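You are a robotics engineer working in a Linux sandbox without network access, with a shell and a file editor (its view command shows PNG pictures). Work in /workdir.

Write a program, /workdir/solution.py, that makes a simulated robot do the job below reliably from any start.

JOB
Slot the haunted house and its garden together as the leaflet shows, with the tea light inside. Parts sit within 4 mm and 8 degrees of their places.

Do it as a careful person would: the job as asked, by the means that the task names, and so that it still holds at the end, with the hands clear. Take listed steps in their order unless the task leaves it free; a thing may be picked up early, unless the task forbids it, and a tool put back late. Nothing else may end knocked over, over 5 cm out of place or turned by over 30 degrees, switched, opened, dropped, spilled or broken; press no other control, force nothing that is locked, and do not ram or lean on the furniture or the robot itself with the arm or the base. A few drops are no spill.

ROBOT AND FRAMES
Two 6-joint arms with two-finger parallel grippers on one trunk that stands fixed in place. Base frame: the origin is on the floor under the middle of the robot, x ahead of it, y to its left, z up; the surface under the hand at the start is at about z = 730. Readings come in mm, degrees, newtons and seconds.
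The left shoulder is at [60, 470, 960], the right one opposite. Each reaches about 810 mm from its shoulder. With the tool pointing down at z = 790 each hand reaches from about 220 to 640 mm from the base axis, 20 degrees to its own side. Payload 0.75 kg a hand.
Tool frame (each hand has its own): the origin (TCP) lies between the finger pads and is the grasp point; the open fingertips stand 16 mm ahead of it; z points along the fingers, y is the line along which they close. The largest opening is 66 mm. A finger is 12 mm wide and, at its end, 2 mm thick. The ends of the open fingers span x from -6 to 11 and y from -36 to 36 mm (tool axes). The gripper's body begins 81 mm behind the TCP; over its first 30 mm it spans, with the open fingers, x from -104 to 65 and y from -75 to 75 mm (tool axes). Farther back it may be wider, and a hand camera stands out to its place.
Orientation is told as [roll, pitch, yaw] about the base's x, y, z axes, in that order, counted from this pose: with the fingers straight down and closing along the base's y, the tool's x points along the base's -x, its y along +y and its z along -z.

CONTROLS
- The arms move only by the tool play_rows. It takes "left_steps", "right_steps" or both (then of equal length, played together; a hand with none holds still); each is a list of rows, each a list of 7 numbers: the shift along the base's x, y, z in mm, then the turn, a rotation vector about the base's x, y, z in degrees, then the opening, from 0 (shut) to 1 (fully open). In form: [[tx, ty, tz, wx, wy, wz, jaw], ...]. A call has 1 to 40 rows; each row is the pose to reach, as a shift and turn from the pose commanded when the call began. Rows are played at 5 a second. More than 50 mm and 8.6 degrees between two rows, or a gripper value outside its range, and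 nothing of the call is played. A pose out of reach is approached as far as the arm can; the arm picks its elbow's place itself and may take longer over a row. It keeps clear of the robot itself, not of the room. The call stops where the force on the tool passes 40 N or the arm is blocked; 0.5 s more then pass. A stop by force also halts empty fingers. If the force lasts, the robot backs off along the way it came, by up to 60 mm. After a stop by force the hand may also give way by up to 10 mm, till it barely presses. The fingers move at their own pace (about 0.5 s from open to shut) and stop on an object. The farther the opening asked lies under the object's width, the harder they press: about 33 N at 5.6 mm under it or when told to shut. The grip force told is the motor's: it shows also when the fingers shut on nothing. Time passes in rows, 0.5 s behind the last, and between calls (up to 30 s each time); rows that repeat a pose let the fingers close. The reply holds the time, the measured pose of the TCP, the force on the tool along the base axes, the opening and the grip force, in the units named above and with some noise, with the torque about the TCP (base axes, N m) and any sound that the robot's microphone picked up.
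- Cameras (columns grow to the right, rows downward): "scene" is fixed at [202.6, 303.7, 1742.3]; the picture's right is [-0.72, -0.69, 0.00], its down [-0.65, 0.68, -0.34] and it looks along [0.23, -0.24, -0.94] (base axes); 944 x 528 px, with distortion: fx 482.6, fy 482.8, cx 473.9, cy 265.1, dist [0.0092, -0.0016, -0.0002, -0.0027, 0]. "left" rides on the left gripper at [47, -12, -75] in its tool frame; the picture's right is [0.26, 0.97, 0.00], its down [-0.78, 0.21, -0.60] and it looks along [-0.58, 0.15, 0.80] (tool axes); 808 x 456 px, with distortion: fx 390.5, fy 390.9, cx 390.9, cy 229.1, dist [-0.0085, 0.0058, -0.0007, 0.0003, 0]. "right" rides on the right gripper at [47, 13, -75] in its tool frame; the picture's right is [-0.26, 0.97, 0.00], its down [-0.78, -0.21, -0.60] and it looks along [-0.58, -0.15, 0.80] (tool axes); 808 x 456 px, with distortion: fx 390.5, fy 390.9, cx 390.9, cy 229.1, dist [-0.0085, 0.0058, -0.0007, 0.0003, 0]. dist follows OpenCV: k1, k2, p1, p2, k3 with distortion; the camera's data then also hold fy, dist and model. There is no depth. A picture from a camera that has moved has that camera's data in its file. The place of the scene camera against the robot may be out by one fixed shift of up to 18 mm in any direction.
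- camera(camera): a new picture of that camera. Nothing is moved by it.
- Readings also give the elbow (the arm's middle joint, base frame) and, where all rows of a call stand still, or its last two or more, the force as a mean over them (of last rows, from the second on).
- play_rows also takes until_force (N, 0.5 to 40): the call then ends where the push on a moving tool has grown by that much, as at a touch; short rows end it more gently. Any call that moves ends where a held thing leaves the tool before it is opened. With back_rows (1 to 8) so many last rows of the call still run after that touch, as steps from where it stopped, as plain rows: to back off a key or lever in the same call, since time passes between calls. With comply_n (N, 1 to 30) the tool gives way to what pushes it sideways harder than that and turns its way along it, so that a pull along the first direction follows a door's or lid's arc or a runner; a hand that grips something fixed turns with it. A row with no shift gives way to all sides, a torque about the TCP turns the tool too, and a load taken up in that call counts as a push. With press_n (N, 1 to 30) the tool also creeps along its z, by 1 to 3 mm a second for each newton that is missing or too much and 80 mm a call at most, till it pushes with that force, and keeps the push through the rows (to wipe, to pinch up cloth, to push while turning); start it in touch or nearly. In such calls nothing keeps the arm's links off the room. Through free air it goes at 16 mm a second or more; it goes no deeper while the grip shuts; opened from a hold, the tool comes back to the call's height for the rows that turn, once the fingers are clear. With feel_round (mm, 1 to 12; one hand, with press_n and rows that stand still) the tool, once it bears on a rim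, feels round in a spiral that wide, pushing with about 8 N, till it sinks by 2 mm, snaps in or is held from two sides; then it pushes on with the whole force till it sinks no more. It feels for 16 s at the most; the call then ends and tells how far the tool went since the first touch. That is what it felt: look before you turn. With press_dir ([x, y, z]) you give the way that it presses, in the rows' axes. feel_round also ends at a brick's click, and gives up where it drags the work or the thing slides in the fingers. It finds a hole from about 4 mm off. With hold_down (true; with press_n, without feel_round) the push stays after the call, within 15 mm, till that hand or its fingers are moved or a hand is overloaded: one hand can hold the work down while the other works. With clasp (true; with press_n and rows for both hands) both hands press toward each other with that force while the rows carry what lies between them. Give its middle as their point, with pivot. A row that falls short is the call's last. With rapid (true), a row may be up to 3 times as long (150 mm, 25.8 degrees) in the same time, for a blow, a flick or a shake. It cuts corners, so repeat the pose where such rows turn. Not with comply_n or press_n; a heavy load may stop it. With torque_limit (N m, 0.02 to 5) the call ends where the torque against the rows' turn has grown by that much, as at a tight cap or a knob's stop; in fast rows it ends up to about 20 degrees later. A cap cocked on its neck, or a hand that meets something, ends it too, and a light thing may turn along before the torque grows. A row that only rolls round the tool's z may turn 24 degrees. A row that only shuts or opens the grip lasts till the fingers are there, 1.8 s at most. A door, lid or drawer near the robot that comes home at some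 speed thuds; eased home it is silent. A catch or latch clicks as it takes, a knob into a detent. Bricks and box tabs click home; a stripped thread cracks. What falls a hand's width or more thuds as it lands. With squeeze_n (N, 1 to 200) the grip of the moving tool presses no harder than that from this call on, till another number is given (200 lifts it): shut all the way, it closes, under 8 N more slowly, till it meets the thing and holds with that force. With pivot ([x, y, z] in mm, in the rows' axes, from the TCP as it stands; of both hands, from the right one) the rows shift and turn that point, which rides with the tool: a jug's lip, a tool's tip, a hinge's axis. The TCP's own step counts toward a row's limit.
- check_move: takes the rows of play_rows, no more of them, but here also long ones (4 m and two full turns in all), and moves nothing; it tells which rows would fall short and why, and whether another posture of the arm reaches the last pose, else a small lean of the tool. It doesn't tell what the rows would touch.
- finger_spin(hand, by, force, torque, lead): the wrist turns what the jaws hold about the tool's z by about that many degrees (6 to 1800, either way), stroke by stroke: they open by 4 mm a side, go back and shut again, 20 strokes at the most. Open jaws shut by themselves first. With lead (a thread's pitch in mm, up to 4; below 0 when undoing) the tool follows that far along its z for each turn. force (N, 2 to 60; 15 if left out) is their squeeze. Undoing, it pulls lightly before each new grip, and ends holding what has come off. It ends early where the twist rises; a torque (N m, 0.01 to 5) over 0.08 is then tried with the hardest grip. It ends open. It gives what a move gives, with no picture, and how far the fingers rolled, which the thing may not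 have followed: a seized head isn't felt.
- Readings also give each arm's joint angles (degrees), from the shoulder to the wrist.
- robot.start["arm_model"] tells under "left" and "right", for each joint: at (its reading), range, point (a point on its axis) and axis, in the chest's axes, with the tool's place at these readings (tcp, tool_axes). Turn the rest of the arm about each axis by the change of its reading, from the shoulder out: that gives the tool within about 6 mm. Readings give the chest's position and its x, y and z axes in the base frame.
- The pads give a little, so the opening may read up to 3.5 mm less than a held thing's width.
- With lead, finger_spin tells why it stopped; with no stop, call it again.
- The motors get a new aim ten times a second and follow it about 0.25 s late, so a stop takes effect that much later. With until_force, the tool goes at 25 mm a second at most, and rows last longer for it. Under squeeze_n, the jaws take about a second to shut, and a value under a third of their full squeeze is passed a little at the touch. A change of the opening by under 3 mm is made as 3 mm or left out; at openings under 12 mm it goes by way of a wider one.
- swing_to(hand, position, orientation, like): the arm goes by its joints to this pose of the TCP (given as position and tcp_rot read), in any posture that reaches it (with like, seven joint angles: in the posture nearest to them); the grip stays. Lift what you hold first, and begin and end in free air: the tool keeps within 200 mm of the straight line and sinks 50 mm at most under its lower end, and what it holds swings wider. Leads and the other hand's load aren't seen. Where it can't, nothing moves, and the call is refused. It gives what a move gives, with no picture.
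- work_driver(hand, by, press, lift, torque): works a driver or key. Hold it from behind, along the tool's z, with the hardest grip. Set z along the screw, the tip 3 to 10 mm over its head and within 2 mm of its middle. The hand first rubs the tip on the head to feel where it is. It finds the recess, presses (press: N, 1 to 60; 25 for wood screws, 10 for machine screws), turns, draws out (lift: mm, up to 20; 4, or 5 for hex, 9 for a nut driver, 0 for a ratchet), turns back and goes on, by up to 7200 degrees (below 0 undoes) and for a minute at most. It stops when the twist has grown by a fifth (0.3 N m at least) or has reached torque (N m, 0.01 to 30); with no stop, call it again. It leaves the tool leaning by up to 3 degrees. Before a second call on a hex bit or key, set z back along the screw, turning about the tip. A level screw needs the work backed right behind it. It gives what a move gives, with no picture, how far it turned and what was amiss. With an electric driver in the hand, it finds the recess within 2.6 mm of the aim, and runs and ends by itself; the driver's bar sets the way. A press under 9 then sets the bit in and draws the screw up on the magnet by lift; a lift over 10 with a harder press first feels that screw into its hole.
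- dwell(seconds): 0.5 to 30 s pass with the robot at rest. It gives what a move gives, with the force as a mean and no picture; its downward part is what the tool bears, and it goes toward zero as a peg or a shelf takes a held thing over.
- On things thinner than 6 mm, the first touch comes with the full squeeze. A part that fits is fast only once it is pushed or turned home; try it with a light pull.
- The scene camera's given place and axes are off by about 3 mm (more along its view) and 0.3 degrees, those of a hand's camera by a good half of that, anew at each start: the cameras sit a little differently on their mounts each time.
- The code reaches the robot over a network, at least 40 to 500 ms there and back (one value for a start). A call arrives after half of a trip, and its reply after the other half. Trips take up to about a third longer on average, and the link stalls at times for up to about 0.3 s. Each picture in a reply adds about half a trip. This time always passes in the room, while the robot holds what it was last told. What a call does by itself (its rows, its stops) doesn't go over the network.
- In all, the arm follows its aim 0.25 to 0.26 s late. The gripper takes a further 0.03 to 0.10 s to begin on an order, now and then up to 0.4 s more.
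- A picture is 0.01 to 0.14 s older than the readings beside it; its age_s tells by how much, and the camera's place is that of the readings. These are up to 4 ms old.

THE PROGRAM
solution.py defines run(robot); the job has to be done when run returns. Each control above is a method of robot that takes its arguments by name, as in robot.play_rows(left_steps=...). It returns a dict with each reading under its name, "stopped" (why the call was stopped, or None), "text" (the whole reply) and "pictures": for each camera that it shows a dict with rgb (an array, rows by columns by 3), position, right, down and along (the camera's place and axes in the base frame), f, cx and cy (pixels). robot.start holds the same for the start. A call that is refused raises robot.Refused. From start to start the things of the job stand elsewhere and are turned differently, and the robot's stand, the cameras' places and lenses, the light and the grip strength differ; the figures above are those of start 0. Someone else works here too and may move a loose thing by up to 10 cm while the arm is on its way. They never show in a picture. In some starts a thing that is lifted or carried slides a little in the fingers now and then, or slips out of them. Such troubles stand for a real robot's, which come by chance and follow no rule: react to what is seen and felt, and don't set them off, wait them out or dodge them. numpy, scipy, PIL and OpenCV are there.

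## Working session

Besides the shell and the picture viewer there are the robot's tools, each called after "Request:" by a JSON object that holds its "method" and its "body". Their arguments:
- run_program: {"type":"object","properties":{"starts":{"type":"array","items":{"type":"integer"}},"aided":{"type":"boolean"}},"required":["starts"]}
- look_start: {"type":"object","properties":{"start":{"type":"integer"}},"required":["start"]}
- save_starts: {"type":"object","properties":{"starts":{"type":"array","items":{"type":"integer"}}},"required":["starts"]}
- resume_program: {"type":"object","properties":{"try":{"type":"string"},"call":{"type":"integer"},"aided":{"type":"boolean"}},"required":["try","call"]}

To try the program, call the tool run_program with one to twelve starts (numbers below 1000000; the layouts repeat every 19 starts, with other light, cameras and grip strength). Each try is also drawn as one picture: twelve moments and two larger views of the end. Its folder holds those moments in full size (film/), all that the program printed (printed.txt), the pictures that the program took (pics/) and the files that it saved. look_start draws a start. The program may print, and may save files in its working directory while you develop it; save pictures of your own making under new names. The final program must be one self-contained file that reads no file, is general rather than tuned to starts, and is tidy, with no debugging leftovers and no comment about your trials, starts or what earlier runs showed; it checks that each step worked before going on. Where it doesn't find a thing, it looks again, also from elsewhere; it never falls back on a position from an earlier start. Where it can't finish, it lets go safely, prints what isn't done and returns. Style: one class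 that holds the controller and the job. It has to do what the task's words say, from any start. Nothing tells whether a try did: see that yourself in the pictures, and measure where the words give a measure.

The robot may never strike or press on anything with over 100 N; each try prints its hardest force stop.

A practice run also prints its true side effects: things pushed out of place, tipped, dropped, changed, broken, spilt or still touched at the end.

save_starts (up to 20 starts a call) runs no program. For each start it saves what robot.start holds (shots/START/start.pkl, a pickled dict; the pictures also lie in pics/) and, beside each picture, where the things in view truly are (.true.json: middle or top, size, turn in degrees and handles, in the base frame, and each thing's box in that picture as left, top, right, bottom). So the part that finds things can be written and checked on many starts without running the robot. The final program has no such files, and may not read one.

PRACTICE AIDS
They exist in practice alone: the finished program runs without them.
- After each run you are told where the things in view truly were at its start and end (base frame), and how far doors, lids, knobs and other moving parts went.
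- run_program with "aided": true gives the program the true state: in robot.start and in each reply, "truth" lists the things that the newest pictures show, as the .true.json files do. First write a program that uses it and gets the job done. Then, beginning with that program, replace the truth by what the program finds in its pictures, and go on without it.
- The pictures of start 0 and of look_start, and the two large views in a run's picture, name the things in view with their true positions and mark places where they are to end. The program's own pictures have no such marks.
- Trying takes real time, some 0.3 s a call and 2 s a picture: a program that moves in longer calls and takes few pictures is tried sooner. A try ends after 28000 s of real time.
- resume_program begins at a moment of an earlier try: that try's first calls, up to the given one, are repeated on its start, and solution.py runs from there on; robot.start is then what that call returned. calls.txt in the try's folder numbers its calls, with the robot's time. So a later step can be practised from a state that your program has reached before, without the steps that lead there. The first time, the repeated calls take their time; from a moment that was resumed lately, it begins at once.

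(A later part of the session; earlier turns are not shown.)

```bash
cd /workdir && cat src/e_space.py src/g_job.py
```

```text
# ---------------------------------------------------------- parts and grasps

ROOMY, LIFT, HOVER = 60.0, 30.0, 13.0
BOARDS = ("base", "rack", "leaflet")


def distance_to(model, points):
    """About how far points of a model's frame lie outside it."""
    points = points.astype(np.float32)
    gaps = [functools.reduce(np.maximum, (points @ plane[:3] + plane[3]
                                          for plane in planes.astype(np.float32)))
            for planes in model.blocks]
    if model.sheet is not None:
        beside = -on_sheet(model.sheet, points[..., 0], points[..., 2])
        gaps.append(np.hypot(np.maximum(np.abs(points[..., 1]) - CARD / 2, 0), np.maximum(beside, 0)))
    return functools.reduce(np.minimum, gaps)


def gaps_between(model, poses, obstacles, enough=ROOMY):
    """For each pose of a model, its distance from the nearest obstacle, up to enough."""
    gaps = np.full(len(poses), float(enough))
    for obstacle in obstacles:
        relative = inverse(world(obstacle)) @ poses
        distance = distance_to(obstacle.shape, carry(relative, model.middle[None])[:, 0])
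        near = np.flatnonzero((distance < model.radius + gaps) & (gaps > 0))
        for chunk in np.array_split(near, 1 + len(near) // 200) if len(near) else ():
            distance = distance_to(obstacle.shape, carry(relative[chunk], model.centres))
            bound = np.minimum(gaps[chunk], (distance + model.reaches).min(1))
            rows, bunches = np.nonzero(distance - model.reaches < bound[:, None])
            found = distance_to(obstacle.shape, carry(relative[chunk[rows]], model.bunches[bunches]))
            np.minimum.at(gaps, chunk[rows], (found - model.paddings[bunches]).min(-1))
    return gaps


def floor_at(z):
    below = Record(blocks=[np.array([[0, 0, 1, 0]])], sheet=None)
    return frame("floor", None, shift(z * Z), shape=below)


STAND = frame("stand", shape=Record(blocks=[np.array([[1, 0, 0, -180], [0, 0, 1, -840]])], sheet=None))


def crowding(hands, rise, opening, obstacles):
    """A cost for how near a gripper comes to things as it rises from each pose."""
    gaps = np.full(len(hands), 11.5)
    for height in np.linspace(0, rise, 2 + int(rise / 25)):
        free = gaps > 0
        gaps[free] = np.minimum(gaps[free], gaps_between(
            gripper(opening), shift(height * Z) @ hands[free], obstacles, 11.5))
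    return np.where(gaps > 0, 12 / (np.abs(gaps) + 0.5) - 1, np.inf)


def awkwardness(side, hands, rise):
    """A cost for an arm's postures as it rises from each pose."""
    low, high = (strain(joints_for(side, shift(height * Z) @ hands)) for height in (0, rise))
    return low + 0.3 * high + (angle_between(hands[:, :3, 2], -Z) / 50) ** 2


def varied(poses, costs, count):
    """The indices of the cheapest poses, leaving out those much like a cheaper one."""
    order = np.argsort(costs)[:np.isfinite(costs).sum()]
    cells = np.c_[poses[order, :3, 3] / 10, poses[order, :3, 2] * 5, poses[order, :3, 0]].round()
    return order[np.sort(np.unique(cells, axis=0, return_index=True)[1])][:count]


def grasps_at(points, yaws, bite, leans=np.arange(0, 360, 5)):
    """Tool poses round closing axes that pass through points; the tips reach bite beyond."""
    approach = turn(Y, leans) @ TOOL_DOWN @ shift((-2.5, 0, bite - FINGERTIP))
    axes = shift(np.array(points, float))[:, None] @ turn(Z, np.array(yaws, float))
    return (axes[:, :, None] @ approach).reshape(-1, 4, 4)


def style(width, grasps, costs=0, slack=16, squeeze=200, pinch=False):
    """A way to hold a thing that is so wide between the fingers: its grasps, and their costs."""
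    return Record(width=width, grasps=grasps, costs=costs + np.zeros(len(grasps)), pinch=pinch,
                  opening=min(FULL_OPENING, round(width + slack)), snug=round(width + 5),
                  squeeze=squeeze)


def by_faces(model):
    """The grasps by a card's faces that keep enough of it between the pads, even if it sags."""
    pitch = max(4.0, model.radius / 12)
    points = grid(np.arange(-13, 14) * pitch, [0], np.arange(-4, 115, pitch))
    grasps = grasps_at(points[on_sheet(model.sheet, points[:, 0], points[:, 2]) > 1], [0], 5)

    def covered(across, along, sag=0):
        spots = carry(grasps, grid(across, [0], along))
        return (on_sheet(model.sheet, spots[..., 0], spots[..., 2] + sag) > 0).mean(1)

    pads, sagged = (covered((-2.5, 2.5, 7.5), range(-3, 16, 3), sag) for sag in (0, 12))
    good = ((pads > 0.48) & (covered((-2.5, 2.5, 7.5), (10, 14)) > 0.8)
            & (covered([2.5], (-10, -30)) == 0))
    centres = carry(grasps, [(2.5, 0, 8)])[:, 0]
    costs = (5 * (1 - pads) ** 2 + 2 * (1 - sagged) ** 2 + length(centres - model.middle) / 80
             + np.abs(centres[:, 0]) / 25)
    return style(CARD, grasps[good], costs[good])


def by_edges(model):
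    """The gentle pinches by two edges that lift a card where it lies flat: a style for each width."""
    leans, across, along = np.arange(-45, 46, 15), np.arange(-6, 7, 2), np.arange(-90, 90, 0.5)
    raised = np.tile(6 * np.abs(np.sin(np.radians(leans))), 2)[:, None] * Z
    hands, found = shift(raised) @ grasps_at([-CARD / 2 * Z], (0, 180), 0, leans), {}
    for angle, offset in grid(np.arange(0, 180, 15), np.arange(-51, 52, 3)):
        strip = shift(model.middle) @ turn(X, 90) @ turn(Z, angle) @ shift(offset * X)
        points = carry(strip, grid(across, along, [0]))
        inside = (on_sheet(model.sheet, points[:, 0], points[:, 2]) > 0).reshape(len(across), -1)
        ends = np.flatnonzero(np.diff(inside.any(0)))
        for first, last in itertools.product(ends[::2], ends[1::2]):
            width, bearing = 3 * round((last - first) / 6), inside[:, (first + 2, last - 1)]
            opposed = across[bearing.all(1)]
            if 9 <= width < FULL_OPENING and len(opposed) and abs(opposed.mean()) < 4.5:
                cost = (6 - 3 * bearing.mean() + abs(opposed.mean()) / 4 + abs(offset) / 15
                        + max(0, width - 52) / 4)
                middle = strip @ shift((along[first] + along[last] + 0.5) / 2 * Y)
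                found.setdefault(width, []).append((middle @ hands, np.full(len(hands), cost)))
    return [style(width, *map(np.concatenate, zip(*pinches)), squeeze=6, pinch=True)
            for width, pinches in found.items()]


def straddling(hand, style):
    """The poses by which open fingers come down on the ground at both sides of a flat card. Where
    it barely fits between them, one comes down first and pushes it clear of the other."""
    aside = max(0, 5.5 - (style.opening - style.width) / 2)
    stages = [(aside, 7, 1), (aside, -1.5, 1), (-aside, -1.5, 1), (-aside, -3, 0), (-aside, -3, 0)]
    sideways, heights, tilts = (np.interp(np.arange(23), (0, 7, 14, 20, 22), values)
                                for values in zip(*stages))
    leaning = about((0, style.opening / 2, FINGERTIP), turn(X, 1.3 * aside * tilts))
    return shift(heights[:, None] * Z) @ hand @ shift(sideways[:, None] * Y) @ leaning


def peg(toe, tilts, inset, overrun):
    """How a part finds its hole: tilted so that one toe is lowest, it comes down so far inside
    the hole's corner, and slides so far against that corner."""
    return Record(toe=np.array(toe), tilts=np.array(tilts), inset=np.array(inset),
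                  overrun=np.array(overrun))


def tab_peg(model):
    foot = np.abs(model.cloud[model.cloud[:, 2] < 1 - TAB, 0]).max(initial=0)
    tilt = np.degrees(1.25 / foot) if foot > 20 else 0
    return peg((foot, CARD / 2, -TAB), (tilt, 12), (0, 1.8), (0, 3)) if foot else None


def block_peg(half_width, bottom):
    return peg((half_width, half_width, bottom), (7, 7), (4, 4), (2.7, 2.7))


def nesting(peg, corner, entry, sweep=1.0):
    """The poses over its place by which a peg comes down, slides into a corner, and rights itself."""
    inset, overrun = np.array([-peg.inset, peg.overrun]) * corner * sweep
    stages = [(0, 0, entry + HOVER, 0), (*inset, entry + 3, 1), (*inset, entry - 2.5, 1),
              (*overrun, entry - 2.7, 1), (*overrun / 2, entry - 5, 0.4), (0, 0, entry - 6, 0)]
    steps = np.array([np.interp(np.arange(31), (0, 6, 11, 19, 26, 30), values)
                      for values in zip(*stages)]).T
    tilts = steps[:, 3:] * peg.tilts * corner
    return shift(steps[:, :3]) @ about(peg.toe * (*corner, 1),
                                       turn(X, -tilts[:, 1]) @ turn(Y, tilts[:, 0]))


def resting(model, tilt, key):
    """How a thing rests on a level top after a tilt, and the colour that gives it away there."""
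    pose = moved((0, 0, 0, *tilt))
    pivot = carry(pose, key.point if key else model.middle)
    return shift(-np.r_[pivot[:2], carry(pose, model.cloud)[:, 2].min()]) @ pose, key


def kind(model, turns, styles=(), peg=None, key=None, falls=()):
    """What things of one kind share: they look alike after each of so many turns about their z,
    are held in those styles, the usual one first, and may lie tilted in those ways after a fall."""
    return Record(shape=model, turns=turn(Z, np.arange(turns) * 360 / turns), styles=styles,
                  peg=peg, key=key, rests=[resting(model, 0 * Z, key)],
                  falls=[resting(model, tilt, key) for tilt in falls])


def part_kind(model, turns, styles, *traits, **more):
    """A kind, without the grasps in which the open gripper would touch the part itself."""
    for way in styles:
        gaps = gaps_between(gripper(way.opening), way.grasps, [frame("part", shape=model)], 8)
        free = gaps > (min(2, (way.opening - way.width) / 2 - 1.5) if way.pinch else 5)
        way.grasps, way.costs = way.grasps[free], way.costs[free]
    return kind(model, turns, [way for way in styles if len(way.grasps)], *traits, **more)


def card_kind(model):
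    key = key_colour(model.colour, model.middle[2], model.radius / 2, 0.2)
    found = part_kind(model, 2, [by_faces(model), *by_edges(model)], tab_peg(model), key, [90 * X])
    found.rests = []
    return found


def kinds():
    def stacked(width, heights, bite, yaws=(0,), rising_cost=0, **more):
        grasps = grasps_at([(0, 0, z) for z in heights], yaws, bite)
        costs = rising_cost * (np.array(heights) - heights[0])
        return [style(width, grasps, np.repeat(costs, len(grasps) // len(heights)), **more)]

    leans = np.arange(-40, 41, 5)
    rims = np.vstack([grasps_at([(-142.25, 50, -1.5)], (90, 270), 3.5, leans),
                      grasps_at([(-116, 84.25, -1.5)], (0, 180), 3.5, leans)])
    found = {
        **{name: card_kind(model) for name, model in cards().items()},
        "tea light": part_kind(tea_light(), 24, stacked(36, (12, 14), 5, rising_cost=0.35),
                               block_peg(12.7, 0), falls=[90 * Y]),
        "roof": part_kind(roof(), 2, stacked(20, (66, 70, 74, 78), 8, (0, 90), 0.15),
                          key=key_colour(BRICK, 78, 8, 0.5), falls=[90 * X, 118 * Y]),
        "tower": part_kind(tower(), 4, stacked(36, range(20, 105, 12), 9), block_peg(18, 0)),
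        "cap": part_kind(cap(), 4, stacked(43.2, (6, 8), 6, squeeze=15), block_peg(13, -9),
                         key_colour(ORANGE, 25, 12, 0.4), [52 * Y, 113 * Y]),
        "base": kind(garden(), 1, [style(15.5, rims, slack=30)], key=key_colour(GREEN, 0, 70, 0.25)),
        "rack": kind(slab(82.5, 120.5, WOOD, GRAIN), 2, key=key_colour(WOOD, 0, 60, 0.4)),
        "leaflet": kind(leaflet(), 1)}
    found["tower"].rests.append(resting(tower(), 90 * Y, key_colour(YELLOW, 66, 36, 0.015)))
    return found


def is_card(thing):
    return thing.shape.sheet is not None


def lies_flat(thing):
    return is_card(thing) and abs(world(thing)[2, 1]) > 0.5


def give_of(part, pose, seated):
    """How a grasp may be off a part's true pose: a card leans in its slot, a loose solid
    swivels in the closing fingers."""
    if is_card(part) and abs(pose[2, 1]) < 0.5:
        return about(-TAB / 2 * Z, turn(X, np.array([0, -2.5, 2.5])))
    return turn(Z, np.array([0.0] if seated or len(part.kind.turns) != 4 else [0, -14, 14]))


def reach_costs(part):
    """Roughly, how awkward it is for each arm to take a part from above."""
    hands = world(part) @ part.kind.turns[:, None] @ part.kind.styles[0].grasps[::5]
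    hands = hands[hands[..., 2, 2] < -0.55]
    return [awkwardness(side, hands, LIFT).min(initial=99) for side in MIRROR]


def at(x, y, z, yaw=0):
    return shift((x, y, z)) @ turn(Z, yaw)


def step(name, on, place, depth, guide=None, slides=False, numbers=itertools.count()):
    """A part, what it is set on, its place there, and how far it goes into that place. It may be
    guided there by a part that it crosses, and it may be free to slide along the roof's ridge."""
    return Record(name=name, on=on, place=place, depth=depth, guide=guide, slides=slides,
                  number=next(numbers))


LEAFLET = [
    step("tea light", "base", at(-15, 38, -4), 4),
    step("window wall", "base", at(-15, 72, 0), TAB),
    step("door wall", "base", at(-15, 4, 0), TAB),
    step("side wall", "base", at(-57, 38, 0, 90), 62),
    step("side wall", "base", at(27, 38, 0, 90), 62),
    step("roof", "base", at(-15, 38, 55.5), 12, slides=True),
    step("bat", "roof", at(0, 0, 84.4), TAB, slides=True),
    step("tower", "base", at(-116, 50, -10), 10),
    step("cap", "tower", at(0, 0, 114), 9),
    step("black tree", "base", at(98, 52, 0), TAB),
    step("brown tree", "base", at(98, 52, 0, 90), 102, guide="black tree"),
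    step("gravestone", "base", at(56, -38, 0), TAB),
    step("gravestone", "base", at(116, -38, 0), TAB),
    step("pumpkin", "base", at(-62, -38, 0), TAB),
    step("ghost", "base", at(-118, -38, 0), TAB),
    step("fence", "base", at(-95, -82, 0), TAB),
    step("fence", "base", at(84, -82, 0), TAB),
]


    # ---- choosing grasps

    def holds(self, part, pose, style, task=None):
        """For each arm: what the grasps of a style cost for lifting a part from a pose, or for
        setting it there in a task, and how the part is best turned for each. Infinite where the
        arm can't."""
        gives = give_of(part, pose, bool(task))
        twists = (part.kind.turns[:, None] @ gives).reshape(-1, 4, 4)
        rise, opening = (task.depth + HOVER, style.snug) if task else (LIFT, style.opening)
        ground = min(self.mat, carry(pose, part.shape.cloud)[:, 2].min())
        obstacles = [floor_at(ground)] + self.obstacles(part)[1:]
        costs = np.full((2, len(twists), len(style.grasps)), np.inf)
        for k, twist in enumerate(() if task and style.pinch else twists):
            hands = shift(7 * style.pinch * Z) @ pose @ twist @ style.grasps
            for arm, own in zip(self.arms, costs):
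                own[k] = awkwardness(arm.side, hands, rise) + 2 * bool(k % len(gives))
            near = costs[:, k].min(0) < costs[:, :k].min(1, initial=np.inf).max(0)
            costs[:, k, near] += crowding(hands[near], max(rise, LIFT), opening, obstacles)
            costs[:, k, ~near] = np.inf
        return {arm.side: Record(costs=own.min(0), twists=twists[own.argmin(0)])
                for arm, own in zip(self.arms, costs)}

    def as_held(self, arm):
        """An arm's style, with the one grasp that it has."""
        grasps = inverse(self.in_hand(arm))[None]
        return Record(**{**vars(arm.style), "grasps": grasps, "costs": np.zeros(1)})

    def starts(self, part):
        """For each arm and style: the costs of the grasps with which a part's way may begin."""
        holder = self.holder_of(part)
        if holder:
            return [Record(arm=holder, style=self.as_held(holder), costs=np.zeros(1),
                           twists=np.eye(4)[None])]
        return [Record(arm=arm, style=style, costs=hold.costs + style.costs, twists=hold.twists)
                for style in part.kind.styles if lies_flat(part) or not style.pinch
                for arm, hold in zip(self.arms, self.holds(part, world(part), style).values())]

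    def meeting_place(self, giver, part, held_by, taken_by):
        """The giver's posture for passing a part over in free air; None where there is none."""
        taker, tries = giver.other, 5000
        poses = shift(self.random.uniform((280, -110, 950), (460, 110, 1090), (tries, 3)))
        poses[:, :3, :3] = Rotation.random(tries, self.random).as_matrix()
        postures = [joints_for(arm.side, poses @ grasp @ back)
                    for back in (np.eye(4), BACKED_OFF)
                    for arm, grasp in ((giver, held_by), (taker, taken_by))]
        costs = sum(strain(joints) + np.abs(joints[:, 3:]).sum(1) / 300 for joints in postures)
        for k in np.argsort(costs)[:min(12, np.isfinite(costs).sum())]:
            giving, taking = self.bodies(giver, postures[0][k]), self.bodies(taker, postures[1][k])
            gaps = [gaps_between(body.shape, body.local[None], self.obstacles(part) + others)[0]
                    for body, others in zip(giving + taking, (taking[1:], taking, [], []))]
            if min(gaps) > 30:
                return postures[0][k]
        return None

    def plan_handover(self, part, start, onward):
        """The cheapest pair of grasps that both hands can have on a part at once."""
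        usual, turns, best = part.kind.styles[0], part.kind.turns, Record(cost=np.inf)
        usable = varied(usual.grasps, onward, 250)
        takes = (turns[:, None] @ usual.grasps[usable]).reshape(-1, 4, 4)
        for k in varied(start.style.grasps, start.costs, 600):
            grasp = start.style.grasps[k]
            totals = start.costs[k] + np.tile(onward[usable], len(turns)) + DETOUR
            totals += np.maximum(0, 130 - angle_between(takes[:, :3, 2], grasp[:3, 2])) / 30
            hopeful = np.flatnonzero((totals < best.cost - 0.3)
                                     & (length(takes[:, :3, 3] - grasp[:3, 3]) > 22))
            holder = [frame("gripper", None, grasp, shape=gripper(start.style.opening))]
            gaps = gaps_between(gripper(usual.opening), takes[hopeful], holder, 14)
            totals = np.where(gaps > 4, totals[hopeful] + (14 - gaps) ** 2 / 25, np.inf)
            if totals.min(initial=np.inf) < best.cost - 0.3:
                take = takes[hopeful[totals.argmin()]]
                posture = self.meeting_place(start.arm, part, grasp, take)
                if posture is not None:
                    best = Record(cost=totals.min(), start=start, index=k, way="handover",
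                                  take=take, posture=posture)
        return best

    def free_spots(self, part):
        """Poses in which a solid part could stand: on the lawn, or on the mat between things."""
        foot, base = -part.shape.cloud[:, 2].min(), world(self.base)
        others = [thing for thing in self.obstacles(part)[1:] if thing is not self.base]
        lawn = grid(np.arange(-100, 101, 25), np.arange(-60, 61, 30), [foot])
        lawn = shift(carry(base, lawn[length(lawn[:, :2] - (-116, 50)) > 55]))
        homes = np.array([thing.home[:2, 3] for thing in self.things if thing.name != "leaflet"])
        pairs, shares = self.random.choice(homes, (2, 400)), self.random.uniform(0.2, 0.8, (400, 1))
        mat = shift(np.c_[shares * pairs[0] + (1 - shares) * pairs[1], np.full(400, self.mat + foot)])
        for spots, near in ((lawn, others), (mat, others + [self.base])):
            spots = spots @ turn(Z, self.random.uniform(0, 360, len(spots)))
            spots = spots[gaps_between(part.shape, spots, near) > 14]
            yield from sorted(spots, key=lambda spot: length(spot[:2, 3] - (300, 0)))[:12]

    def stopovers(self, part, task):
        """Tasks that put a part down on its way; a card can only wait in a fence's empty slot."""
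        if not is_card(part):
            return [step(part.name, "base", inverse(world(self.base)) @ spot, 0)
                    for spot in self.free_spots(part)]
        return [other for other in LEAFLET
                if other.name == "fence" and other is not task and other.number not in self.set_parts
                and part.kind.peg and part.kind.peg.toe[0] < 26]

    def plan_stopover(self, part, start, onward, task):
        """The cheapest spot at which to put a part down, to take it anew."""
        best = Record(cost=np.inf)
        for stop in self.stopovers(part, task):
            spot = self.goal_of(stop)
            there = self.holds(part, spot, start.style, stop)[start.arm.side].costs
            there = there + start.costs + (2 if is_card(part) else 1.5) * DETOUR
            if there.min() < best.cost:
                cost = there.min() + min((hold.costs + onward[side]).min() for side, hold
                                         in self.holds(part, spot, part.kind.styles[0]).items())
                if cost < best.cost:
                    best = Record(cost=cost, start=start, index=there.argmin(), way="stopover",
                                  task=stop)
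        return best

    def plan(self, part, task):
        """The cheapest way on for a part: straight to its place, by a handover or by a stopover."""
        usual, goal, options = part.kind.styles[0], self.goal_of(task), []
        settings = self.holds(part, goal, usual, task)
        onward = {side: usual.costs + hold.costs for side, hold in settings.items()}
        starts = sorted(self.starts(part), key=lambda start: start.costs.min())
        for start in starts:
            own = settings if start.style is usual else self.holds(part, goal, start.style, task)
            costs = start.costs + own[start.arm.side].costs
            options.append(Record(cost=costs.min(), start=start, index=costs.argmin(),
                                  way="straight"))
        for start in starts:
            arm, least = start.arm, start.costs.min() + DETOUR
            passed = np.minimum(onward[arm.other.side],
                                usual.costs + onward[arm.side].min() + DETOUR)
            if least + passed.min() < min(option.cost for option in options):
                options.append(self.plan_handover(part, start, passed))
            if least + DETOUR < min(option.cost for option in options):
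                options.append(self.plan_stopover(part, start, onward, task))
        return min(options, key=lambda option: option.cost)

    def named(self, name):
        return next(thing for thing in self.things if thing.name == name)

    def goal_of(self, task):
        return world(self.named(task.on)) @ task.place

    def ideal_of(self, task):
        """A task's goal if all beneath it stood just as the leaflet shows."""
        beneath = [other for other in LEAFLET if other.name == task.on]
        return (self.ideal_of(beneath[0]) if beneath else world(self.base)) @ task.place

    # ---- choosing where the boards should lie

    def loose_parts(self):
        return [thing for thing in self.things
                if thing.parent is None and thing.name not in BOARDS]

    def board_moves(self, board, turns):
        """The poses near a board's first one that it can slide to, each with its cost."""
        spots = [0 * Z] + [reach * turn(Z, yaw)[:3, 0] for reach in (NUDGE / 2, NUDGE)
                           for yaw in range(0, 360, 30)]
        poses = shift(np.array(spots))[:, None] @ board.home @ turn(Z, np.array(turns, float))
        others = [thing for thing in self.things if thing.name in BOARDS and thing is not board]
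        least = min(3, gaps_between(board.shape, board.local[None], others)[0] - 1)
        for pose in poses.reshape(-1, 4, 4):
            way, size = between(board.local, pose, (0.3, 0.6, 1)), step_of(inverse(board.local) @ pose)
            if gaps_between(board.shape, way, others).min() > least:
                pushes = gaps_between(board.shape, way, self.loose_parts()).min() < 2
                yield pose, DETOUR * (1 + pushes) + length(size[:3]) / 20 + abs(size[5]) / 8

    def demands_on_base(self):
        """For each step of the leaflet: the hand's poses over the base that it could be done
        with, their costs, and what fetching the part would add for each arm."""
        built = [frame("base", shape=self.base.shape)]
        for task in LEAFLET:
            part = self.new_thing(task.name)
            part.local = next(thing.local for thing in built if thing.name == task.on) @ task.place
            gives, usual = give_of(part, part.local, True), part.kind.styles[0]
            hands = part.local @ part.kind.turns[:, None, None] @ gives[:, None] @ usual.grasps
            costs = usual.costs + 2 * (np.arange(len(gives)) > 0)[:, None] + 0 * hands[..., 0, 0]
            hands, costs = hands[hands[..., 2, 2] < -0.3], costs[hands[..., 2, 2] < -0.3]
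            costs += crowding(hands, task.depth + HOVER, usual.snug, built + [floor_at(-SLAB)])
            some = varied(hands, costs, 300)
            fetch = np.minimum(DETOUR, reach_costs(self.named(task.name)))
            yield hands[some], costs[some], task.depth + HOVER, fetch - fetch.min()
            built.append(part)

    def best_base_pose(self):
        """Where the base lets the arms reach all its slots best; None if that is where it lies."""
        demands = list(self.demands_on_base())

        def cost(move):
            pose, effort = move
            return effort + sum(
                min((costs + awkwardness(side, pose @ hands, rise)).min(initial=40) + extra
                    for side, extra in zip(MIRROR, fetch)) for hands, costs, rise, fetch in demands)

        pose, effort = min([(self.base.local, 0), *self.board_moves(self.base, range(-24, 25, 12))], key=cost)
        return pose if effort else None

    def best_rack_pose(self, rack, part, task, cost):
        """A pose for a rack that makes a part in it or behind it easier to fetch, or None."""
        def promise(move):
            rack.local, effort = move
            if part.parent is not rack:
                return effort - length(world(part)[:3, 3] - rack.local[:3, 3]) / 4
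            return effort + 2 * min(reach_costs(part))

        pose, best = rack.local, None
        for rack.local, effort in sorted(list(self.board_moves(rack, (-15, 0, 15))), key=promise)[:3]:
            total = self.plan(part, task).cost + effort / 2
            if total < cost:
                best, cost = rack.local, total
        rack.local = pose
        return best
```

```bash
cd /workdir && cat src/a_geom.py src/b_arm.py; cat dev/tr.sh dev/sum.sh; cat dev/hook.py
```

```text
"""Slots a card haunted house and its garden together, as its leaflet shows.

Lengths are in mm and angles in degrees. Every thing, hand and camera is a
frame in one tree. Edge models of the things are fitted to the pictures of the
hand cameras, which places the things and calibrates the arms. One hand sets a
part while the other watches; a part that no single arm can both fetch and set
changes hands on its way.
"""
import functools
import itertools
from types import SimpleNamespace as Record

import cv2
import numpy as np
from scipy.optimize import least_squares
from scipy.spatial import ConvexHull
from scipy.spatial.transform import Rotation

# ------------------------------------------------------------------ geometry

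X, Y, Z = np.eye(3)


def length(vectors):
    return np.linalg.norm(vectors, axis=-1)


def unit(vectors):
    return np.asarray(vectors, float) / length(vectors)[..., None]


def shift(offset):
    """The pose, or poses, for a shift."""
    pose = np.tile(np.eye(4), np.shape(offset)[:-1] + (1, 1))
    pose[..., :3, 3] = offset
    return pose


def turn(axis, degrees):
    """The pose, or poses, for a turn about a unit axis."""
    x, y, z = axis
    cross = np.array([[0, -z, y, 0], [z, 0, -x, 0], [-y, x, 0, 0], [0, 0, 0, 0]])
    angle = np.radians(degrees)[..., None, None]
    return np.eye(4) + np.sin(angle) * cross + (1 - np.cos(angle)) * (cross @ cross)


def moved(step):
    """The pose for a shift and a rotation vector."""
    pose = shift(step[:3])
    pose[:3, :3] = cv2.Rodrigues(np.radians(np.asarray(step[3:], float)))[0]
    return pose


def step_of(pose):
    """The shift and the rotation vector of a pose, or of poses."""
    spin = Rotation.from_matrix(pose[..., :3, :3]).as_rotvec(degrees=True)
    return np.concatenate([pose[..., :3, 3], spin], axis=-1)


inverse = np.linalg.inv


def carry(pose, points):
    """Points of a frame, or of frames, in the parent frame."""
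    turned = np.asarray(points, float) @ np.swapaxes(pose[..., :3, :3], -1, -2)
    return turned + (pose[:3, 3] if pose.ndim == 2 else pose[..., None, :3, 3])


def from_axes(x, y, z, origin=(0, 0, 0)):
    left, _, right = np.linalg.svd(np.array([x, y, z], float).T)
    pose = shift(origin)
    pose[:3, :3] = left @ right
    return pose


def about(point, pose):
    """The same turn, made about a point."""
    return shift(point) @ pose @ shift(-np.asarray(point, float))


def between(start, end, shares):
    """Poses on the straight way from one pose to another."""
    step = step_of(inverse(start) @ end)
    return np.array([start @ moved(step * share) for share in shares])


def grid(*axes):
    return np.stack(np.meshgrid(*axes, indexing="ij"), axis=-1).reshape(-1, len(axes))


def heading(vectors):
    return np.degrees(np.arctan2(vectors[..., 1], vectors[..., 0]))


def angle_between(a, b):
    return np.degrees(np.arccos(np.clip((unit(a) * unit(b)).sum(-1), -1, 1)))


def frame(name, parent=None, local=np.eye(4), **details):
    return Record(identity=object(), name=name, parent=parent, local=local, **details)


def world(node):
    return node.local if node.parent is None else world(node.parent) @ node.local


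def root_of(node):
    return node if node.parent is None else root_of(node.parent)


def rides_on(node, other):
    return node is not None and (node is other or rides_on(node.parent, other))


def attach(node, parent):
    """Hangs a frame under another one, or under none, without moving it."""
    pose = world(node)
    node.parent = parent
    node.local = pose if parent is None else inverse(world(parent)) @ pose


# ---------------------------------------------------------------------- arms

MIRROR = {"left": -1, "right": 1}
TOOL_DOWN = np.diag([-1.0, 1.0, -1.0, 1.0])
UPPER_ARM, FOREARM, WRIST_TO_TOOL = np.array([59.55, 0, 300]), 300.0, 199.8
JOINT_LOW = np.array([-100, -90, 24, -165, 14, -168])
JOINT_HIGH = np.array([120, 66, 165, 165, 118, 168])
# (joint that carries it, kg, place in that joint's frame)
MASSES = [(1, 0.8, (39, 0, 195)), (2, 0.75, (0, 0, 165)), (5, 0.75, (-20, 0, 95))]
SAG, LOAD_STICTION = np.array([[0, 0.15, 0.18, 0.4, 0, 0], [0, 0.1, 0.12, 0, 0, 0]])
STICTION = np.array([0.1, 0.15, 0.15, 0.22, 0.3, 0.2])
FULL_OPENING, FINGERTIP = 66.0, 16.0


def shoulder(side):
    return np.array([60.0, -470.0 * MIRROR[side], 960.0])


def joint_axes(side):
    roll = MIRROR[side] * Z
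    return roll, Y, Y, roll, Y, roll


def joint_frames(side, joints):
    offsets = shoulder(side), 0 * Z, UPPER_ARM, FOREARM * Z, 0 * Z, 0 * Z
    frames, pose = [], np.eye(4)
    for offset, axis, angle in zip(offsets, joint_axes(side), np.moveaxis(joints, -1, 0)):
        pose = pose @ shift(offset) @ turn(axis, angle)
        frames.append(pose)
    return frames


def tool_pose(side, joints):
    return joint_frames(side, joints)[-1] @ shift(WRIST_TO_TOOL * Z)


def joints_for(side, poses):
    """The joint angles for tool poses, elbow up; NaN where out of reach."""
    wrist = poses[..., :3, 3] - WRIST_TO_TOOL * poses[..., :3, 2] - shoulder(side)
    span, upper = length(wrist), length(UPPER_ARM)
    crook = np.degrees(np.arctan2(UPPER_ARM[0], UPPER_ARM[2]))
    with np.errstate(invalid="ignore"):
        bend = np.arccos((span ** 2 - upper ** 2 - FOREARM ** 2) / (2 * upper * FOREARM))
        rise = np.arccos((span ** 2 + upper ** 2 - FOREARM ** 2) / (2 * upper * span))
    waist, elbow = heading(wrist), np.degrees(bend) + crook
    lift = angle_between(wrist, Z) - np.degrees(rise) - crook
    rest = turn(Y, -lift - elbow) @ turn(Z, -waist) @ poses
    twist, pitch = heading(rest[..., :3, 2]), angle_between(rest[..., :3, 2], Z)
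    roll = heading(rest[..., 2, :2] * (-1, 1))
    sign = MIRROR[side]
    return np.stack([sign * waist, lift, elbow, sign * twist, pitch, sign * roll], axis=-1)


def joint_room(joints):
    """How far the joints are from their nearest limit; below zero beyond it."""
    room = np.minimum(joints - JOINT_LOW, JOINT_HIGH - joints).min(-1)
    short_of_forearm = 95 + 1.2 * np.maximum(0, 150 - np.abs(joints[..., 5])) - joints[..., 4]
    return np.nan_to_num(np.minimum(room, short_of_forearm), nan=-99.0)


def strain(joints):
    """A cost for postures near the limits; infinite well beyond them."""
    room = joint_room(joints)
    cost = (np.maximum(0, 24 - room) / 14) ** 2 + (np.maximum(0, 5 - room) / 3) ** 2
    return np.where(room > -4, cost, np.inf)


def gravity_loads(side, joints):
    """The torque of the arm's own weight on each joint, in N m."""
    frames = joint_frames(side, joints)
    loads = np.zeros(np.shape(joints))
    for carrier, mass, place in MASSES:
        centre = frames[carrier][..., :3, :] @ (*place, 1)
        for j, axis in enumerate(joint_axes(side)[:carrier + 1]):
            lever, hinge = centre - frames[j][..., :3, 3], frames[j][..., :3, :3] @ axis
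            moment = lever[..., 0] * hinge[..., 1] - lever[..., 1] * hinge[..., 0]
            loads[..., j] += 0.00981 * mass * moment
    return loads


def joint_errors(side, calibration, joints):
    """How far the links stand from the motors' readings: offsets, and flex under load."""
    return calibration[:6] + calibration[6:12] * gravity_loads(side, joints)


def joint_lag(side, joints, ways):
    """How far the soft joints rest from their command after moving the given ways (-1 to 1)."""
    loads = gravity_loads(side, joints)
    return SAG * loads - ways * (STICTION + LOAD_STICTION * np.abs(loads))


def read_pose(reply, side):
    pose = shift(reply[side + "_position"])
    pose[:3, :3] = Rotation.from_euler("xyz", reply[side + "_tcp_rot"], degrees=True).as_matrix()
    return pose @ TOOL_DOWN


def picture_pose(picture):
    return from_axes(picture["right"], picture["down"], picture["along"], picture["position"])


#!/bin/bash
# tr.sh RUN from-pattern [to-pattern] : condensed trace
sed 's/  */ /g;s/\[ /[/g;s/ \]/]/g;s/^ [0-9]* //' /workdir/runs/$1/trace.txt | sed -n "/$2/,${3:+/}${3:-\$}${3:+/}p" | grep -v "${HIDE:- f [lr] \|> aim_at\|> inspect\|> let_go\|> grip\|> park\|> work_down\|^ File\| OFF \| grip [lr]}" | cut -c1-${W:-170}
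#!/bin/bash
# sum.sh NNN : mishaps per run
for d in /workdir/runs/$1_*; do echo "== $(basename $d) $(tail -1 $d/trace.txt | cut -c1-7) $(grep -c '> nest' $d/trace.txt)n $(grep -c ' BAD ' $d/trace.txt)bad $(grep -c '> hand_over' $d/trace.txt)h"; sed 's/  */ /g' $d/trace.txt | grep -a ' ! \|!BUG\|ODD\|SEEK\|GAVEUP\|NOPATH\|UNREACH\|REFUSED' | cut -c1-${W:-130} | head -${N:-8}; done
"""Development wrapper: logs, overlays, snapshots."""
import os
os.environ.setdefault('OMP_NUM_THREADS','1');os.environ.setdefault('OPENBLAS_NUM_THREADS','1')
import sys,time,pickle,functools,traceback,cv2,numpy as np
cv2.setNumThreads(1)
import job as J
from dbg import draw
LOG=None;T0=time.time();STATE=dict(calls=0,clock=0,pic=0,n=0,depth=0)
def log(*a):
    global LOG
    LOG=LOG or open('trace.txt','w')
    print('%6.0f c%d'%(STATE['clock'],STATE['calls']),' '*STATE['depth'],*a,file=LOG,flush=True)
J.log=log
class Tap:
    def __init__(s,r): s.r=r;s.start=r.start;s.Refused=r.Refused
    def __getattr__(s,n):
        f=getattr(s.r,n)
        def g(**k):
            STATE['calls']+=1
            try:o=f(**k)
            except s.r.Refused as e: log('REFUSED',n,e);raise
            STATE['clock']=o.get('clock',STATE['clock']);STATE['last']=o if n!='camera' else STATE.get('last')
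            odd={k:v for k,v in o.items() if v and not k.startswith(('left_','right_','chest','text','truth','stops so far','clock','pictures','left joints','right joints'))}
            if odd: log('ODD',n,str(odd)[:160])
            if n=='camera' and STATE.get('sought'):
                tr=[(t['name'],t['centre'],t.get('yaw'),t.get('tilt')) for t in o.get('truth',[]) if any(w in t['name'] for w in STATE['sought'].split()[:1])]
                if tr!=STATE.get('tr') and tr: log('TRUTH',tr);STATE['tr']=tr
            return o
        return g
def wrap(name,after=None,enter=False):
    f=getattr(J.HouseBuilder,name,None)
    if f is None: return
    @functools.wraps(f)
    def g(s,*a,**k):
        if enter: log('>',name,*[getattr(x,'side',None) or getattr(x,'name','') for x in a if isinstance(x,J.Record)]);STATE['depth']+=1
        try: r=f(s,*a,**k)
        except RuntimeError as e:
            if enter and not getattr(e,'told',0): log('!',name,e);e.told=1
            raise
        except Exception as e:
            if not getattr(e,'told',0): log('!BUG',traceback.format_exc());e.told=1
            raise
        finally:
            if enter: STATE['depth']-=1
        if after: after(s,r,*a,**k)
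        return r
    setattr(J.HouseBuilder,name,g)
def after_look(s,v,arm):
    STATE['pic']+=1;v.n=STATE['pic'];v.call=STATE['calls']
    if KEEP or STATE.get('sought'): pickle.dump((dict(vars(v),rgb=v.rgb.astype(np.float16),tones=None),[(t.name,J.world(t)) for t in s.things]),open('view%03d.pkl'%v.n,'wb'))
_fit=J.fit
def fit(*a,**k):
    r=_fit(*a,**k);STATE['fit']=r;r.moved=[(n.name,n.local) for n,_ in a[3]]
    if STATE.get('measuring'): r.images=[draw(v,r.edges,1) for v in a[0]]
    return r
J.fit=fit
_measure=J.HouseBuilder.measure
def measure(s,views,needed,around=(),*a,**k):
    targets=list({id(t):t for x in (*needed,*around) for t in(x,J.root_of(x)) if hasattr(t,'shape')}.values())
    before=[J.world(t) for t in targets];STATE['measuring']=True
    try: r=_measure(s,views,needed,around,*a,**k)
    finally: STATE['measuring']=False
    f=STATE['fit'];STATE['n']+=1;os.makedirs('ov',exist_ok=True);cv2.imwrite('ov/%03d.jpg'%STATE['n'],np.hstack(f.images))
    log('M%d'%STATE['n'],'ok' if r else 'BAD',[v.n for v in views],'%d/%.2f'%J.agreement(f,None),*['| %s %s %s'%(t.name,' '.join('%d/%.2f'%J.agreement(f,t,v) for v in views),J.step_of(J.inverse(b)@J.world(t)).round(1)) for t,b in zip(targets,before)])
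    return r
J.HouseBuilder.measure=measure
wrap('look',after_look)
wrap('recognise',lambda s,r,t,views,*a,**k: r>.25 and log('R',t.name,[v.n for v in views],'%.2f'%r,J.step_of(J.world(t)).round(1)))
def after_follow(s,r,arm,path,*a,**k):
    o=STATE['last'];log('f',arm.side[0],len(path),'miss',(J.world(arm.hand)[:3,3]-J.tool_pose(arm.side,path[-1])[:3,3]).round(1),(arm.joints-path[-1]).round(2),'q',arm.joints.round().astype(int),'F',o[arm.side+'_force'],'w',arm.width)
wrap('follow',after_follow)
wrap('carry_through',lambda s,r,arm,goal,poses: log('at',J.step_of(J.inverse(goal)@J.world(arm.held)).round(1),'aim',J.step_of(poses[-1]).round(1)))
for n in 'true_up nest work_down get_ready place_base find_base calibrate survey read_rack park aim_at advance lift seat hand_over set_part let_go seek keep_track find_in_hand check_work inspect grip drag recover put_down'.split(): wrap(n,enter=True)
def after_plan(s,r,part,task):
    g=r.start.style.grasps[r.index];st=r.start.style
    log('PLAN',part.name,r.start.arm.side,r.way,'%.1f'%r.cost,'pinch %d'%st.width if st.pinch else '','tcp %s dir %s'%(g[:3,3].round(),g[:3,2].round(2)))
wrap('plan',after_plan)
wrap('offset_from',lambda s,r,*a,**k: log('OFF',a[0].name,r.round(2)))
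wrap('watch',lambda s,r,arm,*a,**k: log('grip',arm.side,J.step_of(J.inverse(J.PADS)@arm.grip.local).round(2)))
KEEP=False
def snapshot(b,tag):
    d={k:v for k,v in vars(b).items() if k not in('robot','kinds','get_ready')};os.makedirs('snap',exist_ok=True)
    kept=[(t,t.kind,t.shape) for t in b.things]
    for t,_,_ in kept: t.kind=t.shape=None
    pickle.dump((d,{k:STATE[k] for k in('calls','pic','n')}),open('snap/%s_c%d.pkl'%(tag,STATE['calls']),'wb'))
    for t,t.kind,t.shape in kept: pass
def restore(robot,path):
    d,st=pickle.load(open(path,'rb'));b=J.HouseBuilder.__new__(J.HouseBuilder);vars(b).update(d);b.robot=Tap(robot);STATE.update(st)
    b.kinds=J.kinds();STATE['clock']=getattr(robot,'start',None) and robot.start.get('clock',0) or 0
    for t in b.things:
        t.kind=b.kinds[t.name];t.shape=t.kind.shape;t.home=getattr(t,'home',J.world(t))
    return b
def listing(b):
    for t in b.things: log('T',t.name,J.step_of(J.world(t)).round(1))

class Enough(BaseException): pass
MAXFAIL=4
def before(name,act):
    f=getattr(J.HouseBuilder,name)
    def g(s,*a,**k): act(s,*a,**k);return f(s,*a,**k)
    setattr(J.HouseBuilder,name,g)
def b_set(s,task): STATE['fails']=0;snapshot(s,'t%02d'%task.number);log('TASK',task.number,task.name,'cpu %.0f'%time.process_time())
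def b_rec(s,task):
    STATE['fails']=STATE.get('fails',0)+1;snapshot(s,'r%02d'%task.number)
    if STATE['fails']>=MAXFAIL: raise Enough('too many mishaps')
before('set_part',b_set);before('recover',b_rec);before('survey',lambda s:snapshot(s,'cal'));before('assemble',listing);before('check_work',lambda s:snapshot(s,'chk'))
def after_fp(s,r,arm,goal):
    if r is None:
        obs=s.obstacles(arm.held)+s.bodies(arm.other);ends=np.array([arm.joints,goal])
        log('NOPATH',arm.side,arm.joints.round(),goal.round(),[(o.name,g.round(1)) for o in obs for g in [s.clearance(arm,ends,[o],25)] if g.min()<20])
        STATE['np']=STATE.get('np',0)+1;s.np_goal=(arm.side,goal);snapshot(s,'np%d'%STATE['np'])
wrap('find_path',after_fp)
before('travel',lambda s,arm,*goals:[log('UNREACH',arm.side,g.round(),J.joint_room(g).round()) for g in goals if not J.joint_room(g)>-4])

DROP=0;RNG=np.random.default_rng()
_follow=J.HouseBuilder.follow
def follow(s,arm,path,touching=False):
    part=arm.held
    if DROP and part and not touching and len(path)>9 and not getattr(part,'tossed',0) and arm.other.held is not part:
        part.tossed=1
        if RNG.random()<DROP:
            k=RNG.integers(3,len(path)-3);_follow(s,arm,path[:k]);log('DROP',part.name,k,len(path),J.step_of(J.world(part)).round())
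            arm.opening=min(66,round(arm.width)+8);_follow(s,arm,path[k:k+2]);arm.opening=0;s.send(arm,[arm.command]);raise RuntimeError('staged drop')
    return _follow(s,arm,path,touching)
J.HouseBuilder.follow=follow
_seek=J.HouseBuilder.seek
def seek(s,thing,reach):
    STATE['sought']=thing.name;STATE['tr']=None;snapshot(s,'seek')
    try: r=_seek(s,thing,reach if not DROP else 150)
    finally: STATE['sought']=None
    log('SEEK',thing.name,r,J.step_of(J.world(thing)).round(1),'normal',J.world(thing)[2,:3].round(2));return r
J.HouseBuilder.seek=seek
_set=J.HouseBuilder.set_part
NEEDS={3:(1,2),4:(1,2),5:(1,2),6:(5,),8:(7,),10:(9,)}
def set_part(s,task):
    if not DROP: return _set(s,task)
    if any(n not in s.set_parts for n in NEEDS.get(task.number,())): return log('SKIP',task.name)
    try: _set(s,task)
    except (Enough,RuntimeError) as e:
        log('GAVEUP',task.name,e);print('GAVEUP',task.name)
        for a in s.arms:
            if a.held:
                try: s.put_down(a)
                except Exception as e: raise Enough('put_down %s'%e)
    if task.number==16 and len(s.set_parts)<17: raise Enough('end')
J.HouseBuilder.set_part=set_part
```

```bash
cd /workdir && N=9 W=150 dev/sum.sh 024
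```

```text
== 024_start57   1482  28n 23bad 2h
 707 c263 ! seat the bat doesn't go home
 781 c293 ! seat the bat doesn't go home
 860 c324 ! seat the bat doesn't go home
 1263 c482 ODD play_rows {'heard': 'thud'}
 1279 c492 ! seat the brown tree isn't seen over the black tree
 1369 c534 ! seat the brown tree isn't seen over the black tree
 1438 c573 ! seat the brown tree doesn't go home
 1482 c593 ! seat the brown tree isn't seen over the black tree
== 024_start59    866  4n 0bad 4h
 558 c212 ! work_down the right arm doesn't reach that far
 727 c286 NOPATH right [ 71. 12. 102. -48. 23. 24.] [41. 51. 43. -5. 77. 31.] [('window wall', array([25. , 3.4])), ('door wall', array([25. , 3.8])),
 774 c306 ! advance no grasp takes the roof to its place
 783 c313 ! advance no grasp takes the roof to its place
 851 c356 ! seat the roof doesn't go home
 866 c364 ! advance no grasp takes the roof to its place
== 024_start60   1691  25n 1bad 3h
 417 c147 ! seat the window wall doesn't go home
== 024_start62   2051  17n 6bad 1h
== 024_start64   2398  19n 32bad 4h
 1273 c471 NOPATH left [ 76. 18. 83. -59. 48. 24.] [ 31. 41. 82. 37. 47. -83.] [('base', array([25. , 11.5])), ('gripper', array([ 5.3, 25. ]))]
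 1907 c699 SEEK bat False [398.4 -28.5 888. 0.3 0.3 -92.1] normal [-0.01 -0. 1. ]
 1907 c699 ! keep_track the bat is nowhere to be seen
 2064 c759 SEEK bat False [398.4 -28.5 888. 0.3 0.3 -92.1] normal [-0.01 -0. 1. ]
 2064 c759 ! keep_track the bat is nowhere to be seen
 2119 c782 ! seat the bat isn't seen over the roof
 2325 c834 NOPATH left [ 8. 13. 95. 46. 55. 65.] [ 73. 59. 46. -9. 29. -75.] []
 2375 c846 NOPATH left [ 79. 68. 26. 8. 19. 121.] [14. 20. 78. 5. 83. 70.] []
 2398 c853 SEEK roof False [398.5 -27.5 803.2 -0.1 0.1 87.2] normal [-0. 0. 1.]
== 024_start65   1042  8n 5bad 2h
 649 c216 ! seat the side wall doesn't go home
 699 c235 ODD play_rows {'heard': 'thud'}
 862 c293 SEEK side wall True [485.5 0. 753.9 67.7 71. 71.9] normal [0. 1. 0.01]
 899 c303 ! grip the right hand missed the side wall
 951 c318 ! grip the right hand missed the side wall
 1042 c347 ! seat the right arm doesn't reach that far
== 024_start66   2299  29n 9bad 2h
 225 c70 SEEK tea light True [ 370.1 -276.4 739.3 0.2 -0.1 -1.5] normal [0. 0. 1.]
 1914 c669 ! seat the bat doesn't go home
 2146 c733 SEEK roof False [436.5 -42.9 802.1 1. 0.6 -6.9] normal [-0.01 0.02 1. ]
 2146 c733 ! keep_track the roof is nowhere to be seen
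== 024_start67   2855  19n 25bad 2h
 2244 c769 SEEK window wall False [567.3 57.5 749.8 0. 0.2 76. ] normal [-0. 0. 1.]
 2244 c769 ! keep_track the window wall is nowhere to be seen
 2451 c834 SEEK window wall False [567.3 57.5 749.8 0. 0.2 76. ] normal [-0. 0. 1.]
 2451 c834 ! keep_track the window wall is nowhere to be seen
 2638 c896 SEEK window wall False [567.3 57.5 749.8 0. 0.2 76. ] normal [-0. 0. 1.]
 2638 c896 ! keep_track the window wall is nowhere to be seen
 2855 c963 SEEK window wall False [567.3 57.5 749.8 0. 0.2 76. ] normal [-0. 0. 1.]
 2855 c963 ! keep_track the window wall is nowhere to be seen
== 024_start68   2055  15n 19bad 4h
 211 c69 SEEK tea light True [ 409. -363.7 738.9 0.1 0. 1.3] normal [-0. 0. 1.]
 1956 c739 SEEK window wall False [ 558.6 -118.2 751.8 -0.4 0.5 -90.3] normal [-0. -0.01 1. ]
 1956 c739 ! keep_track the window wall is nowhere to be seen
 1999 c755 SEEK window wall True [ 558. -118.6 751.3 -0.8 -0.5 90.1] normal [-0. -0.01 1. ]
== 024_start69    958  14n 0bad 1h
 880 c346 ! advance no grasp takes the cap to its place
 892 c353 ! advance no grasp takes the cap to its place
 950 c379 ! advance no grasp takes the cap to its place
 958 c385 ! advance no grasp takes the cap to its place
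== 024_start73   1972  26n 5bad 3h
 397 c136 ! seat the window wall doesn't go home
 1121 c420 ! seat the cap isn't seen over the base
 1532 c585 ! seat the gravestone doesn't go home
== 024_start74   1906  23n 6bad 3h
 540 c193 NOPATH right [ 63. 28. 67. -0. 48. -27.] [48. 50. 44. -6. 78. 36.] [('window wall', array([25. , 1.9])), ('door wall', array([25. , 2.4])), 
 540 c193 NOPATH left [ 50. 2. 100. 5. 51. 129.] [ 26. -11. 106. -0. 85. 26.] [('side wall', array([ 6.9, 25. ])), ('gripper', array([ 9.1, 25. ]))]
 540 c193 NOPATH right [ 63. 28. 67. -0. 48. -27.] [48. 50. 44. -6. 78. 36.] [('window wall', array([25. , 1.9])), ('door wall', array([25. , 2.4])), 
 540 c193 ! seat the right arm finds no free way
 667 c244 NOPATH right [ 77. 8. 84. -41. 59. 5.] [41. 38. 66. -5. 67. 29.] [('window wall', array([25. , 3.1])), ('door wall', array([25. , 3.1])), ('
 667 c244 NOPATH left [ 66. 0. 91. -14. 45. 136.] [ 26. -11. 106. -0. 85. 26.] [('side wall', array([ 6.3, 25. ])), ('gripper', array([ 9.5, 25. ]))]
 667 c244 NOPATH right [ 77. 8. 84. -41. 59. 5.] [41. 38. 66. -5. 67. 29.] [('window wall', array([25. , 3.1])), ('door wall', array([25. , 3.1])), ('
 667 c244 ! seat the right arm finds no free way
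 1101 c409 NOPATH right [ 40. 35. 98. -76. 55. -129.] [ 16. 48. 65. -0. 67. 106.] [('black tree', array([25., 7.]))]
```

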